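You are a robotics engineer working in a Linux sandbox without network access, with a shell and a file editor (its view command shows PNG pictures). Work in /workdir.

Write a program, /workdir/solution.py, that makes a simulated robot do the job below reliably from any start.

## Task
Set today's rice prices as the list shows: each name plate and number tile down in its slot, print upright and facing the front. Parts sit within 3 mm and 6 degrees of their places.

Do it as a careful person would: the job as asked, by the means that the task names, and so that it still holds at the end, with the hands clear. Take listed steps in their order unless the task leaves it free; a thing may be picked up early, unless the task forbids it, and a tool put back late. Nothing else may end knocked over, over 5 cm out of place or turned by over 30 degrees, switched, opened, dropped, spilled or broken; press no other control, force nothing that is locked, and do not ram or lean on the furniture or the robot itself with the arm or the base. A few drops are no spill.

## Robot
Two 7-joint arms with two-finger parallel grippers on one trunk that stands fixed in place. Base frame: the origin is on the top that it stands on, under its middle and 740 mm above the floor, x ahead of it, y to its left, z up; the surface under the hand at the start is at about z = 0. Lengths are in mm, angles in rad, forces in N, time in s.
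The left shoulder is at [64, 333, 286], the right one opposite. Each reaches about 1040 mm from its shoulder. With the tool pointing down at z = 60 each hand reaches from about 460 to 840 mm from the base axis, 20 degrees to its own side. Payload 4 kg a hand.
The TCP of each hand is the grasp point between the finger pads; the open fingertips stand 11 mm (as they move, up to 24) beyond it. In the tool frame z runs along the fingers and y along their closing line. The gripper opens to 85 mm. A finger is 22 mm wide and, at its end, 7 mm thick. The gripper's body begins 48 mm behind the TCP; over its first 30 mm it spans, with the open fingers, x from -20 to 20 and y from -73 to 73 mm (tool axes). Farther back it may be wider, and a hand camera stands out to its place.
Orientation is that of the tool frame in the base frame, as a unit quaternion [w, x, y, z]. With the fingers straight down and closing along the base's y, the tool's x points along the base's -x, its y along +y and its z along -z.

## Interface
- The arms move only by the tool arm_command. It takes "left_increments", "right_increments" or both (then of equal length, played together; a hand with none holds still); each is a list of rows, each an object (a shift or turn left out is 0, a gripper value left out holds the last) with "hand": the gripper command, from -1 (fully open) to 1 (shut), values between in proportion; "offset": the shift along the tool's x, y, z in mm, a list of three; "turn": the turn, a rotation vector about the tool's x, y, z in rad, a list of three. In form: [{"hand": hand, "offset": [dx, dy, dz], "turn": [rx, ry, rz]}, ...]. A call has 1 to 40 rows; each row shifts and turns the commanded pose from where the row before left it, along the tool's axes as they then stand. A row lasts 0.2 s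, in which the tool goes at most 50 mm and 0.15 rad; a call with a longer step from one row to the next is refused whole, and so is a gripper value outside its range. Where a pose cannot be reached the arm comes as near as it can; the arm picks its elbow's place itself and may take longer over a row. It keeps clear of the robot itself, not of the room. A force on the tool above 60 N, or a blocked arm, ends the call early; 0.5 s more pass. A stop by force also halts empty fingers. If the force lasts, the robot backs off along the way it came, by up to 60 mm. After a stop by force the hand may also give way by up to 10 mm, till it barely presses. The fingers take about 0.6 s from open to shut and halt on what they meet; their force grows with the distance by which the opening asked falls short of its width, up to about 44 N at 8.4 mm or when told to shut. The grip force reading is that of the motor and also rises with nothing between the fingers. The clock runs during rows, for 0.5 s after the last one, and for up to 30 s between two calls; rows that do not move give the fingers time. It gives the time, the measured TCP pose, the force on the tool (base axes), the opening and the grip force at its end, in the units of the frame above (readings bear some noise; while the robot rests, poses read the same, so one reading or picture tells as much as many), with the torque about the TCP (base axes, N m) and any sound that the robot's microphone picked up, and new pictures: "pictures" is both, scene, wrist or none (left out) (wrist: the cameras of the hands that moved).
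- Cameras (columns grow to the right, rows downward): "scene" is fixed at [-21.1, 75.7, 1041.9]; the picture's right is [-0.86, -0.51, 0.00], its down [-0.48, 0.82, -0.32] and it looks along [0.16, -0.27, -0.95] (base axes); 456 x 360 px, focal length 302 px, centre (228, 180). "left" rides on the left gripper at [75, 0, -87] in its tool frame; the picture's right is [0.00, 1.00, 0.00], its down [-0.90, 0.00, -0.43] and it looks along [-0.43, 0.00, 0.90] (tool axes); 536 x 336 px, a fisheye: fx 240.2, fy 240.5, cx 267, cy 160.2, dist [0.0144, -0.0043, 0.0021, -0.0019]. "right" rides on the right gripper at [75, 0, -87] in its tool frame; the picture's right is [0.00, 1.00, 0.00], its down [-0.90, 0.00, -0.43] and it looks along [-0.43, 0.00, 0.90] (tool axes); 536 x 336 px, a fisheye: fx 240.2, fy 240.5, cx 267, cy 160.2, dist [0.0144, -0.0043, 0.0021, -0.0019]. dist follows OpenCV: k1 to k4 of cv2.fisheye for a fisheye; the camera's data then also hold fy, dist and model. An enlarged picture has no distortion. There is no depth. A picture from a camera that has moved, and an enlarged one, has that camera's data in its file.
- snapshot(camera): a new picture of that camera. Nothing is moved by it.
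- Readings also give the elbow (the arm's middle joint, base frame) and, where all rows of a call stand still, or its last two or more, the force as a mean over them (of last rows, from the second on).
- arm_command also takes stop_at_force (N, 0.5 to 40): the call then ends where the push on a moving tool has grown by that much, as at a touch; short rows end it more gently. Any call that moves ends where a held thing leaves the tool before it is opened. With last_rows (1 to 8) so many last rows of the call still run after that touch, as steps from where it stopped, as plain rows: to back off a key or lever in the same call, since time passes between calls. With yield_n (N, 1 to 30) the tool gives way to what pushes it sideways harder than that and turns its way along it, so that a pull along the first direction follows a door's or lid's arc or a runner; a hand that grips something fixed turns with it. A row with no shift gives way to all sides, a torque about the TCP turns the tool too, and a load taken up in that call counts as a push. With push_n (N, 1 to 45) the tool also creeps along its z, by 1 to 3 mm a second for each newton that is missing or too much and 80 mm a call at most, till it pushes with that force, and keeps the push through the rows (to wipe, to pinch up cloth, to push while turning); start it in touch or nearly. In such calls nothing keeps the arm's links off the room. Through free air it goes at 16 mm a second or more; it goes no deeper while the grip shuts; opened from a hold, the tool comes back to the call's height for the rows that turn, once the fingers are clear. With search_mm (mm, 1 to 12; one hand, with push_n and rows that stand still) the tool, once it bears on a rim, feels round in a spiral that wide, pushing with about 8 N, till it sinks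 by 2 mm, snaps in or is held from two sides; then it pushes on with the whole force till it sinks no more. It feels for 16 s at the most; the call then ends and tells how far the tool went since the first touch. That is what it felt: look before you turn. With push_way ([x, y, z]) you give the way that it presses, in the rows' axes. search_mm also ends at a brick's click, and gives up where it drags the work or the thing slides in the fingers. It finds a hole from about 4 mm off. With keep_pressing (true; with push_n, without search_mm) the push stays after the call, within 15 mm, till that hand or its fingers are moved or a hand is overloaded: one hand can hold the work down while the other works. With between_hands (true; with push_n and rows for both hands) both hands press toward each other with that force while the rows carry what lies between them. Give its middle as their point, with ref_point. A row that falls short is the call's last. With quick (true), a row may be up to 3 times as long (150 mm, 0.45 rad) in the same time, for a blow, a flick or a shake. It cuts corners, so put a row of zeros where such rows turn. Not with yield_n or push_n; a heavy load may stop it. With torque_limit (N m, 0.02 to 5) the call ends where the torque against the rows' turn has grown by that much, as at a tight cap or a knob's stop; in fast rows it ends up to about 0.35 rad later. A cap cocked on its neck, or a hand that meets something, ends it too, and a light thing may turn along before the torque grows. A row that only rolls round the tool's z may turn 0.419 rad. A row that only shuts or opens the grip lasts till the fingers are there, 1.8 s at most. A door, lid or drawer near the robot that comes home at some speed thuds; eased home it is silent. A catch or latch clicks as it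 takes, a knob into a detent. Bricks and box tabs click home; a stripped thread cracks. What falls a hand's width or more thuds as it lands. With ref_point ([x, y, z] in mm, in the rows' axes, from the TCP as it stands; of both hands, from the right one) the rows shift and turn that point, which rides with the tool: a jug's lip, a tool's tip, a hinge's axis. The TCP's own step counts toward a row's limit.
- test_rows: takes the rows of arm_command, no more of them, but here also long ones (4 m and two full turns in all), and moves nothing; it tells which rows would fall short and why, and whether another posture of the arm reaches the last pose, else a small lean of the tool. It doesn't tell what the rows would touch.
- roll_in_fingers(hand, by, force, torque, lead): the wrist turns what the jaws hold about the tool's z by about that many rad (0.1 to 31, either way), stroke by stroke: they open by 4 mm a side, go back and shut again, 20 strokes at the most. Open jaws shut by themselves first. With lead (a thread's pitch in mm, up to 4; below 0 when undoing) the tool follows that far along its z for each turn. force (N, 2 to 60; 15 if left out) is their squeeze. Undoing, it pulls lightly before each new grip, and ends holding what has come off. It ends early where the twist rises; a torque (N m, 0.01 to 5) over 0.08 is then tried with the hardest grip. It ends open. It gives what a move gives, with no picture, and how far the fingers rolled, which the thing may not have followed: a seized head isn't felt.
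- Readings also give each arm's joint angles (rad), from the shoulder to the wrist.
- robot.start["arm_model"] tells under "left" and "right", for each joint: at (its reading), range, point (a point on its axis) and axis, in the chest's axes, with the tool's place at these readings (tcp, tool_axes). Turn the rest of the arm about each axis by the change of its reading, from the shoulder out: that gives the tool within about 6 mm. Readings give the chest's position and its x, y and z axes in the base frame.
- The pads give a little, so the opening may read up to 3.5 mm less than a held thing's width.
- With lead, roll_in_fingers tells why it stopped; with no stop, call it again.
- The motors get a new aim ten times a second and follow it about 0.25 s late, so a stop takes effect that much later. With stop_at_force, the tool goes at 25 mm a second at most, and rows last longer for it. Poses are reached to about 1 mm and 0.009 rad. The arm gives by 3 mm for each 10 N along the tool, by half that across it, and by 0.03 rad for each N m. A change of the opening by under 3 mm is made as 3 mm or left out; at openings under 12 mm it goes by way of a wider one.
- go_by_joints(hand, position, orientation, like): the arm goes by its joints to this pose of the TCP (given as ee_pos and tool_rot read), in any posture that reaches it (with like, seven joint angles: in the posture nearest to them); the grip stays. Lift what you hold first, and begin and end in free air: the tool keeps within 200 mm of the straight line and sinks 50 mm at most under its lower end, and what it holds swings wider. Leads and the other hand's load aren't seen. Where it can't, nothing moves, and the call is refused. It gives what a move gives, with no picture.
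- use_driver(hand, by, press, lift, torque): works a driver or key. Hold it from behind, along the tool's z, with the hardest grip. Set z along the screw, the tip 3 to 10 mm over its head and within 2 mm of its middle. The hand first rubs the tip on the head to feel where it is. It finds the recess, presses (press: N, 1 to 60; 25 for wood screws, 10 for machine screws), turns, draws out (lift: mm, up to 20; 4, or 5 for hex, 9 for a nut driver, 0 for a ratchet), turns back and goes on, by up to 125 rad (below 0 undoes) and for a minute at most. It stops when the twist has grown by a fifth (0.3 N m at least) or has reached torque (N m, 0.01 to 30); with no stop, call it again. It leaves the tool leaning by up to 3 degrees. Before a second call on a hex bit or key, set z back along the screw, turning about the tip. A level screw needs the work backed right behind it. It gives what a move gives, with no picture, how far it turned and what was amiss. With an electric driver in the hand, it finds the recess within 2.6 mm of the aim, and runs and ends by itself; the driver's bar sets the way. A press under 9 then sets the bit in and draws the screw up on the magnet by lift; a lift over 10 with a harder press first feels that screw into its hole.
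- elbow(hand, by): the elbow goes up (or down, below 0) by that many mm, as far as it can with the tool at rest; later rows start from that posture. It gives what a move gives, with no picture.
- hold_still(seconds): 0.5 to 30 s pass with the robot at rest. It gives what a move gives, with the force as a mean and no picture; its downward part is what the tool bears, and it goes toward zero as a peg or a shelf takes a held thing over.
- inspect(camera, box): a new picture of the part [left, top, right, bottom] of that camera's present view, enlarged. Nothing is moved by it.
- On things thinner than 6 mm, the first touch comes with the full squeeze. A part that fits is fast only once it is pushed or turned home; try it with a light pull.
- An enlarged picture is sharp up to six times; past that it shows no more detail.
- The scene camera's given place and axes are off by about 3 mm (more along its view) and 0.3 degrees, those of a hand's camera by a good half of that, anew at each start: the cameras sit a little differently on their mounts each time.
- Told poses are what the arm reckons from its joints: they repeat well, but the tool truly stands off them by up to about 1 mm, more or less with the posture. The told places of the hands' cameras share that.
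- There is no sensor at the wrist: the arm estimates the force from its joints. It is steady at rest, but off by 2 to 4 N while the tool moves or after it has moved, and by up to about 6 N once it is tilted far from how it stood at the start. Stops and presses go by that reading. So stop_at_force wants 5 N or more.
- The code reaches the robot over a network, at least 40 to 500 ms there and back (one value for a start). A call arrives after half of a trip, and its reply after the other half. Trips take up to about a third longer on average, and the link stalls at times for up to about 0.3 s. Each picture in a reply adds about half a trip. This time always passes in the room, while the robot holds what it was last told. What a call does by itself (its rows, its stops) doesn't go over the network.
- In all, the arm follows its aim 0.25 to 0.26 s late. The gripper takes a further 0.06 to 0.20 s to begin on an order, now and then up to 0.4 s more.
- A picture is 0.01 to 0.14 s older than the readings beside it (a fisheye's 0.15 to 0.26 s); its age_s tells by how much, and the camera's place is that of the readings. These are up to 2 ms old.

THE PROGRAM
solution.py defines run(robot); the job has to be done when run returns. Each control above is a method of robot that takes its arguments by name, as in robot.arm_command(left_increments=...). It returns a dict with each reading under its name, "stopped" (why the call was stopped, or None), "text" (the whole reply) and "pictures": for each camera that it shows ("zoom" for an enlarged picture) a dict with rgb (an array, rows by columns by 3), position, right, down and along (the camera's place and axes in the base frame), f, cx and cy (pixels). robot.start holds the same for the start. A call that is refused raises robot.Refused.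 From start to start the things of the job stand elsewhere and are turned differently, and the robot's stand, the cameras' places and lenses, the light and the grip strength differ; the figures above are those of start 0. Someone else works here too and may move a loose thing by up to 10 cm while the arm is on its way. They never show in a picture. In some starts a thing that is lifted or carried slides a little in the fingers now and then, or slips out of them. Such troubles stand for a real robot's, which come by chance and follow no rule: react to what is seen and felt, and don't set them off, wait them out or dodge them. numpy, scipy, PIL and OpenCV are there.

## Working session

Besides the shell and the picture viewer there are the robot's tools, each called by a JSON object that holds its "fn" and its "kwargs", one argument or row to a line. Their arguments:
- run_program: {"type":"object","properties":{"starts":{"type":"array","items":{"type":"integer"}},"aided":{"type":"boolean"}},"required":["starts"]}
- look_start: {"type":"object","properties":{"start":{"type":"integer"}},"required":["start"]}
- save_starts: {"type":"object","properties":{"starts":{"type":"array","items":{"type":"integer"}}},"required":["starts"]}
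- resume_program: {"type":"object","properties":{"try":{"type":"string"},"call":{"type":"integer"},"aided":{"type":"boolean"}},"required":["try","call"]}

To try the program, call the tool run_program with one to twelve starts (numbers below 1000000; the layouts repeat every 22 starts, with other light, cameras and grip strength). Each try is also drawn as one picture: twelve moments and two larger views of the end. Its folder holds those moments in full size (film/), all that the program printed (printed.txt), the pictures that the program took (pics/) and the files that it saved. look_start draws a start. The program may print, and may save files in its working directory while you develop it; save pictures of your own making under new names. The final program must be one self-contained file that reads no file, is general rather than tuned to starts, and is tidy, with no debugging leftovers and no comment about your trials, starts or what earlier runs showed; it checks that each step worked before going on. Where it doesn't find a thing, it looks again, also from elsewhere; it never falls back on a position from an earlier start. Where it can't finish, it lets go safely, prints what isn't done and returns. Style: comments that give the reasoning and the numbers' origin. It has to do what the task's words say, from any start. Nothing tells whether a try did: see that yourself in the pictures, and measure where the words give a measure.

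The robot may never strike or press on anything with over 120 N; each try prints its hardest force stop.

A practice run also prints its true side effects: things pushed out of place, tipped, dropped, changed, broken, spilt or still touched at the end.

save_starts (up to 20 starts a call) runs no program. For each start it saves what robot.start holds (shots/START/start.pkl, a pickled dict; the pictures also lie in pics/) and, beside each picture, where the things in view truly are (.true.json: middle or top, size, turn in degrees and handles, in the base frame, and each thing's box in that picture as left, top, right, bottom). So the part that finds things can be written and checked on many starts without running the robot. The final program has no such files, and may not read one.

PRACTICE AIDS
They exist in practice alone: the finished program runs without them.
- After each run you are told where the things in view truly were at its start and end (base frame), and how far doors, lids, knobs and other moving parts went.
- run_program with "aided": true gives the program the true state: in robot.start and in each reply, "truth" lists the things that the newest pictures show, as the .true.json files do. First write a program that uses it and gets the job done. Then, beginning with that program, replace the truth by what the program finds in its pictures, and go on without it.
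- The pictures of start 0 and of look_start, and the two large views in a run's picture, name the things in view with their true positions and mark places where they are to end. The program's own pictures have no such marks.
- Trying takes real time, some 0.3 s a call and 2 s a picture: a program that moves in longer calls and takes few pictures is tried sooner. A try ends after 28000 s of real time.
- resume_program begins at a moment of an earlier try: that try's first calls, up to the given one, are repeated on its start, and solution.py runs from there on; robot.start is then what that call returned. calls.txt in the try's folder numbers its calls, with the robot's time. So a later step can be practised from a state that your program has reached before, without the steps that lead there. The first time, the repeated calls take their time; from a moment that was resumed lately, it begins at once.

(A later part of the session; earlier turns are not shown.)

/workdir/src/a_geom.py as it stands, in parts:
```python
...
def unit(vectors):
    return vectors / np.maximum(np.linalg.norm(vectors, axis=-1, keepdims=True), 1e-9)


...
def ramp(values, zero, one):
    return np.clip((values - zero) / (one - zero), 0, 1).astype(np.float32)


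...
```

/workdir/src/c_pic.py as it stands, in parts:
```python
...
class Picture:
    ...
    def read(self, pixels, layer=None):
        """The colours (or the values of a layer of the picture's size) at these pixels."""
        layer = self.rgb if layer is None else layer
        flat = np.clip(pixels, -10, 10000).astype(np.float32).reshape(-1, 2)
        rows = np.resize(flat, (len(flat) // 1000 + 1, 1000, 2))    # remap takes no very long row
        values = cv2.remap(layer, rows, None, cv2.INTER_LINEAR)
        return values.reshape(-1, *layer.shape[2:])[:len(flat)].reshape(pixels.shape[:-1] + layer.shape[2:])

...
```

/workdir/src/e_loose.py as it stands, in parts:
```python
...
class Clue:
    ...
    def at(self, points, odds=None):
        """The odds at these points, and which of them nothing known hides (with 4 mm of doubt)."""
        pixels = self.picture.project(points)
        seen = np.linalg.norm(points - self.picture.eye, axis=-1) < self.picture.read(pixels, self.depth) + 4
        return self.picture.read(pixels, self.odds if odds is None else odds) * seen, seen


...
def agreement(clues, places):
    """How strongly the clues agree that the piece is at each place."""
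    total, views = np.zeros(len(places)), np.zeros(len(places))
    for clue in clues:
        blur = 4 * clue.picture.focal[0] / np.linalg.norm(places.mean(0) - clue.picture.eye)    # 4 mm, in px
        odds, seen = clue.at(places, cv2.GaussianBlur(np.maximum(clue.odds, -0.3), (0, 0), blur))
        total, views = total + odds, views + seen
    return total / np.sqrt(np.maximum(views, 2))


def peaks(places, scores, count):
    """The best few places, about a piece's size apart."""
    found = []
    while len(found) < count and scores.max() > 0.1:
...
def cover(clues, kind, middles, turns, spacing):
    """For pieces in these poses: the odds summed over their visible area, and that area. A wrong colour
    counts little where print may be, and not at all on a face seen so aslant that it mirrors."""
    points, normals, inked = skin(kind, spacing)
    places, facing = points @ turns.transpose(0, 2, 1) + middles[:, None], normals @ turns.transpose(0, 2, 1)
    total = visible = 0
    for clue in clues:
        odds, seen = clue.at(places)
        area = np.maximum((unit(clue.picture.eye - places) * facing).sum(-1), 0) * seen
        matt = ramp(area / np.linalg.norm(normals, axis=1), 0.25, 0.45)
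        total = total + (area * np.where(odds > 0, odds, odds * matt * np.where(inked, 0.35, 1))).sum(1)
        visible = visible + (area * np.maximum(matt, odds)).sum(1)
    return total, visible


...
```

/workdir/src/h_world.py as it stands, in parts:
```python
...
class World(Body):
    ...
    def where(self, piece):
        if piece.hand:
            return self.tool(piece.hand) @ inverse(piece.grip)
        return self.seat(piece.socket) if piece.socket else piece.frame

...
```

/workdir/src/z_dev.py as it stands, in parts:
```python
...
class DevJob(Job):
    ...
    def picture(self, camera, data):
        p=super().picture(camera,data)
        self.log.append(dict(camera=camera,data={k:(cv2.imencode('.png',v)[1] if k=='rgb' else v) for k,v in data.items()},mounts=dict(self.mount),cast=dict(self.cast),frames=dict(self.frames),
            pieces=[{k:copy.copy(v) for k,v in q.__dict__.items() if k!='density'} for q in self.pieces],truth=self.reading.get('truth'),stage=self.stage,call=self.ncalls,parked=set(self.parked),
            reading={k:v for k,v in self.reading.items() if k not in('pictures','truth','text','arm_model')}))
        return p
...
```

View /workdir/view/a.png

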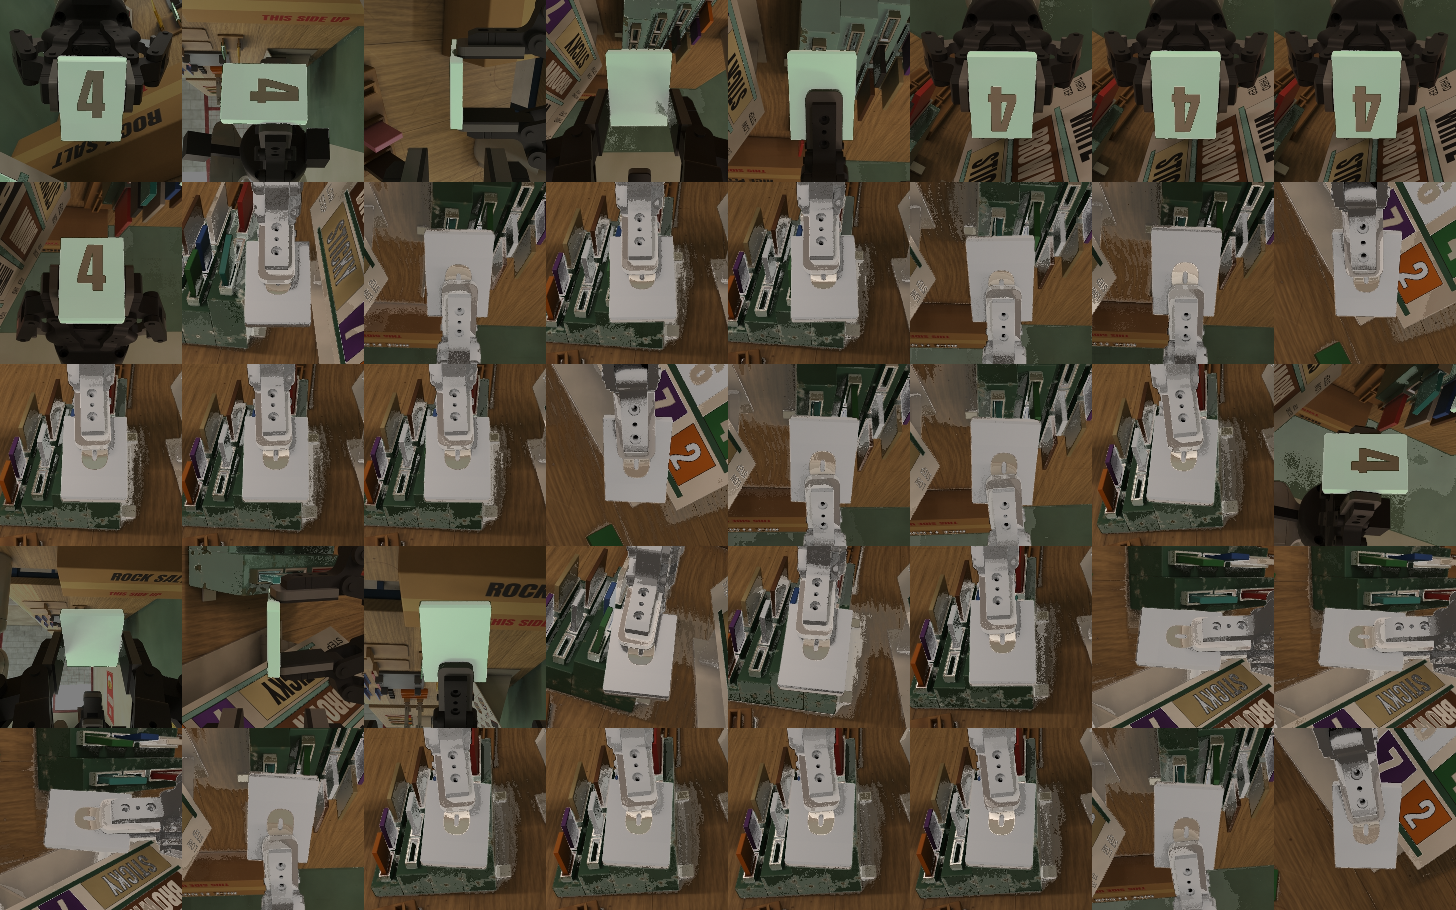

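```bash
cd /workdir && python3 - <<'EOF'
p='src/e_loose.py'; s=open(p).read()
old=s[s.index('    for clue in clues:\n        odds, seen = clue.at(places)\n'):s.index('    return total, visible')]
new='''    for clue in clues:
        odds, seen = clue.at(places)
        toward = clue.picture.eye - places
        area = np.maximum((unit(toward) * facing).sum(-1), 0) * seen
        matt = ramp(area / np.linalg.norm(normals, axis=1), 0.25, 0.45)
        squares = (toward ** 2).sum(-1)
        area *= squares.mean() / squares    # what is nearer fills more of the picture
        total = total + (area * np.where(odds > 0, odds, odds * matt * np.where(inked, 0.35, 1))).sum(1)
        visible = visible + (area * np.maximum(matt, odds)).sum(1)
'''
s=s.replace(old,new)
open(p,'w').write(s)
EOF
OMP_NUM_THREADS=1 python3 t34.py 0 0 | head -9; OMP_NUM_THREADS=1 python3 t34.py 1 8 | cut -c1-110
```

```text
[35] 0.74 start off [ 0.3  0.8 -3.3] err [-0.4  1.9 -1. ] turn [4.  0.3 0.1] tilt 30 31 1.1s
[36] 0.71 start off [-0.9 -2.1 -6.7] err [0.2 0.5 0.1] turn [-0.8  0.1  0.7] tilt 89 89 0.9s
[37, 38] 0.49 start off [-0.   0.4 -1.6] err [-0.4  1.   0.2] turn [-1.7 -0.5 -0.8] tilt 44 42 1.8s
[39] 0.60 start off [-0.6  0.1  1.1] err [-0.9 -1.2  0.4] turn [-0.4 -0.7 -0. ] tilt 44 44 0.8s
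[75] 0.58 start off [ 0.4  0.1 -1. ] err [ 0.8  0.9 -1.1] turn [-2.3  0.1  0.1] tilt 150 150 1.1s
[76] 0.59 start off [ 0.4  0.1 -1. ] err [ 0.9  1.  -1.2] turn [-2.1  0.2  0.2] tilt 150 150 1.0s
[77] 0.58 start off [ 0.7 -0.1 -0.2] err [ 1.5  0.5 -0.3] turn [-2.2  0.2  0.1] tilt 150 150 0.9s
[78] 0.61 start off [ 0.4 -0.2 -0.5] err [ 0.3  0.4 -0.3] turn [-1.7  0.2 -0.1] tilt 158 157 0.9s
[87] 0.53 start off [ 0.3 -0.1 -2.4] err [-1.8  0.5  0.1] turn [-0.5  0.   0.3] tilt 67 67 0.8s
[35] 0.74 start off [ 0.3 -5.9  3.5] err [-0.4  1.9 -1. ] turn [4.  0.3 0.1] tilt 30 31 1.1s
[36] 0.70 start off [-0.9  0.8 -7.5] err [0.1 0.5 0.1] turn [-0.9  0.1  0.7] tilt 89 89 0.9s
[37, 38] 0.49 start off [-0.  -4.2  1.5] err [-0.4  1.   0.3] turn [-1.6 -0.5 -0.8] tilt 44 42 1.9s
[39] 0.60 start off [ 4.2  0.1 -2.9] err [-0.9 -0.2 -0.6] turn [ 0.1 -0.5  0. ] tilt 44 44 0.9s
[75] 0.59 start off [ 0.4 -3.3 -2. ] err [ 0.8  0.8 -1.2] turn [-2.1  0.1  0.1] tilt 150 150 1.1s
[76] 0.59 start off [ 0.4  5.9 -3.7] err [ 0.9  1.  -1.2] turn [-1.9  0.2  0.3] tilt 150 150 0.9s
[77] 0.64 start off [ 0.7 -0.6  0.3] err [ 1.5  1.2 -0.3] turn [-3.8  0.   0.2] tilt 150 149 1.0s
[78] 0.61 start off [ 0.4  3.6 -6. ] err [ 0.3  0.4 -0.3] turn [-1.6  0.2 -0.1] tilt 158 157 0.9s
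[87] 0.51 start off [ 5.3 -0.1 -6. ] err [-1.8  0.5  0.1] turn [-0.5  0.   0.3] tilt 67 67 0.9s
[89] 0.46 start off [ 4.3  0.3 -7.9] err [-0.4  0.5 -0.2] turn [-0.4  0.9  0.1] tilt 49 49 0.8s
[91] 0.30 start off [ 3.7  0.1 -1.3] err [-2.   1.3  0.2] turn [ 0.  -0.9 -0. ] tilt 67 67 0.9s
[92] 0.25 start off [ 3.8  0.1 -4.9] err [-2.1  1.   0.4] turn [-0.3 -1.3  0. ] tilt 67 67 1.0s
[93] 0.53 start off [-5.8 -0.1 -1.1] err [ 0.1  1.1 -1.5] turn [ 0.1 -1.2  0.2] tilt 49 49 0.8s
[95] 0.47 start off [-4.8  0.3 -7.8] err [ 0.1  1.5 -1.8] turn [ 0.   2.4 -0.1] tilt 49 49 0.9s
[97] 0.64 start off [-6.3 -0.3 -3. ] err [-1.7  0.8 -0.6] turn [ 1.3  0.9 -0.2] tilt 47 46 1.0s
[98] 0.36 start off [-3.   0.2  4. ] err [-1.3  1.3 -0.1] turn [-0.2  0.6  0.1] tilt 67 67 0.8s
[99] 0.34 start off [5.7 0.  4.4] err [-1.4  1.   0.5] turn [-0.1  0.6 -0. ] tilt 67 67 0.9s
[100] 0.37 start off [-6.2  0.  -3. ] err [-1.4  1.1  0.5] turn [-0.1  0.7  0.1] tilt 67 67 1.0s
[101] 0.59 start off [-9.1  0.4  4.8] err [-0.9  1.2 -0.6] turn [ 1.1  2.4 -0.2] tilt 47 45 0.9s
[102] 0.52 start off [-5.2 -0.1  1.5] err [-0.9  1.  -1.1] turn [0.1 2.4 0.1] tilt 49 49 0.8s
[104] 0.56 start off [-2.5  0.1 -3.5] err [-0.2  0.5 -0.9] turn [-0.3  2.6  0.4] tilt 49 50 0.9s
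[106] 0.37 start off [ 5.1 -0.4  4.3] err [-1.2 -0.5  0. ] turn [-0.9  4.2  0.4] tilt 68 69 0.9s
[136] 0.60 start off [-0.2 -4.5 -2.9] err [ 0.3 -1.2  0.6] turn [ 0.   0.2 -1.1] tilt 110 71 0.9s
[137, 138] 0.62 start off [-0.8 -0.9  6. ] err [-0.9 -0.3 -0.1] turn [ 1.2 -0.   0.5] tilt 53 54 1.9s
[139] 0.84 start off [-1.1 -0.7  3.3] err [-0.4 -1.5  0.5] turn [1.5 0.1 0. ] tilt 53 55 0.8s
[142] 0.45 start off [-7.8 -0.3 -2.3] err [-1.7  1.  -0.2] turn [-0.2  6.3  0.2] tilt 67 67 0.9s
[144] 0.38 start off [ 0.9 -0.4  1.1] err [-1.5 -3.  -1.2] turn [-1.1  6.7  0.3] tilt 67 68 0.9s
[146] 0.33 start off [-3.4 -0.2  0. ] err [-1.7  0.8  0.6] turn [-0.3 -0.3  0.1] tilt 67 67 0.9s
[147] 0.53 start off [ 1.6 -0.5 -8. ] err [-0.6 -1.5 -0.8] turn [-0.   4.   0.5] tilt 41 41 0.9s
[148] 0.36 start off [-2.4 -0.5  3.3] err [-3.2 -1.4 -1. ] turn [-0.1  3.9  0.1] tilt 41 41 0.8s
[149] 0.51 start off [-7.3 -0.5  2.1] err [-0.4 -1.6 -1. ] turn [-0.   4.   0.5] tilt 41 41 0.8s
[150] 0.50 start off [-10.4   0.1 -11.2] err [-0.3  0.4 -0.4] turn [-0.3  3.9  0.3] tilt 49 50 0.9s
[152] 0.34 start off [ 1.2 -0.6  8.4] err [-1.7  0.6  0.2] turn [-0.5  3.4  0.3] tilt 68 68 0.9s
[153] 0.37 start off [ 4.5 -0.6  0.5] err [-1.6  1.2  0.1] turn [ 0.2  3.3 -0. ] tilt 68 68 0.9s
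[154] 0.35 start off [-7.1 -0.6 -1.6] err [-1.6  1.   0. ] turn [0.  3.3 0.1] tilt 68 68 0.9s
[155] 0.33 start off [ 5.3 -0.6  0.2] err [-1.6  0.9  0. ] turn [0.  3.3 0.1] tilt 68 68 0.9s
[156] 0.55 start off [ 5.1  0.2 -2.3] err [-1.   0.6 -0.5] turn [-0.2  3.5  0.2] tilt 50 50 0.9s
[158] 0.66 start off [ 5.  -0.3  3.1] err [-1.   0.9 -1.2] turn [ 0.9  1.5 -0.3] tilt 42 41 0.9s
[159] 0.20 start off [ 6.8 -0.5  2.4] err [4.3 0.2 0.2] turn [-0.1  4.3 -0.1] tilt 68 69 0.9s
[160] 0.35 start off [-7.  -0.2 -5.6] err [0.  1.  0.9] turn [-0.3  1.3  0.2] tilt 50 51 0.8s
[162] 0.54 start off [5.6 0.1 7. ] err [-0.3  0.6 -0.1] turn [-0.6  3.2  0.3] tilt 51 51 0.8s
```

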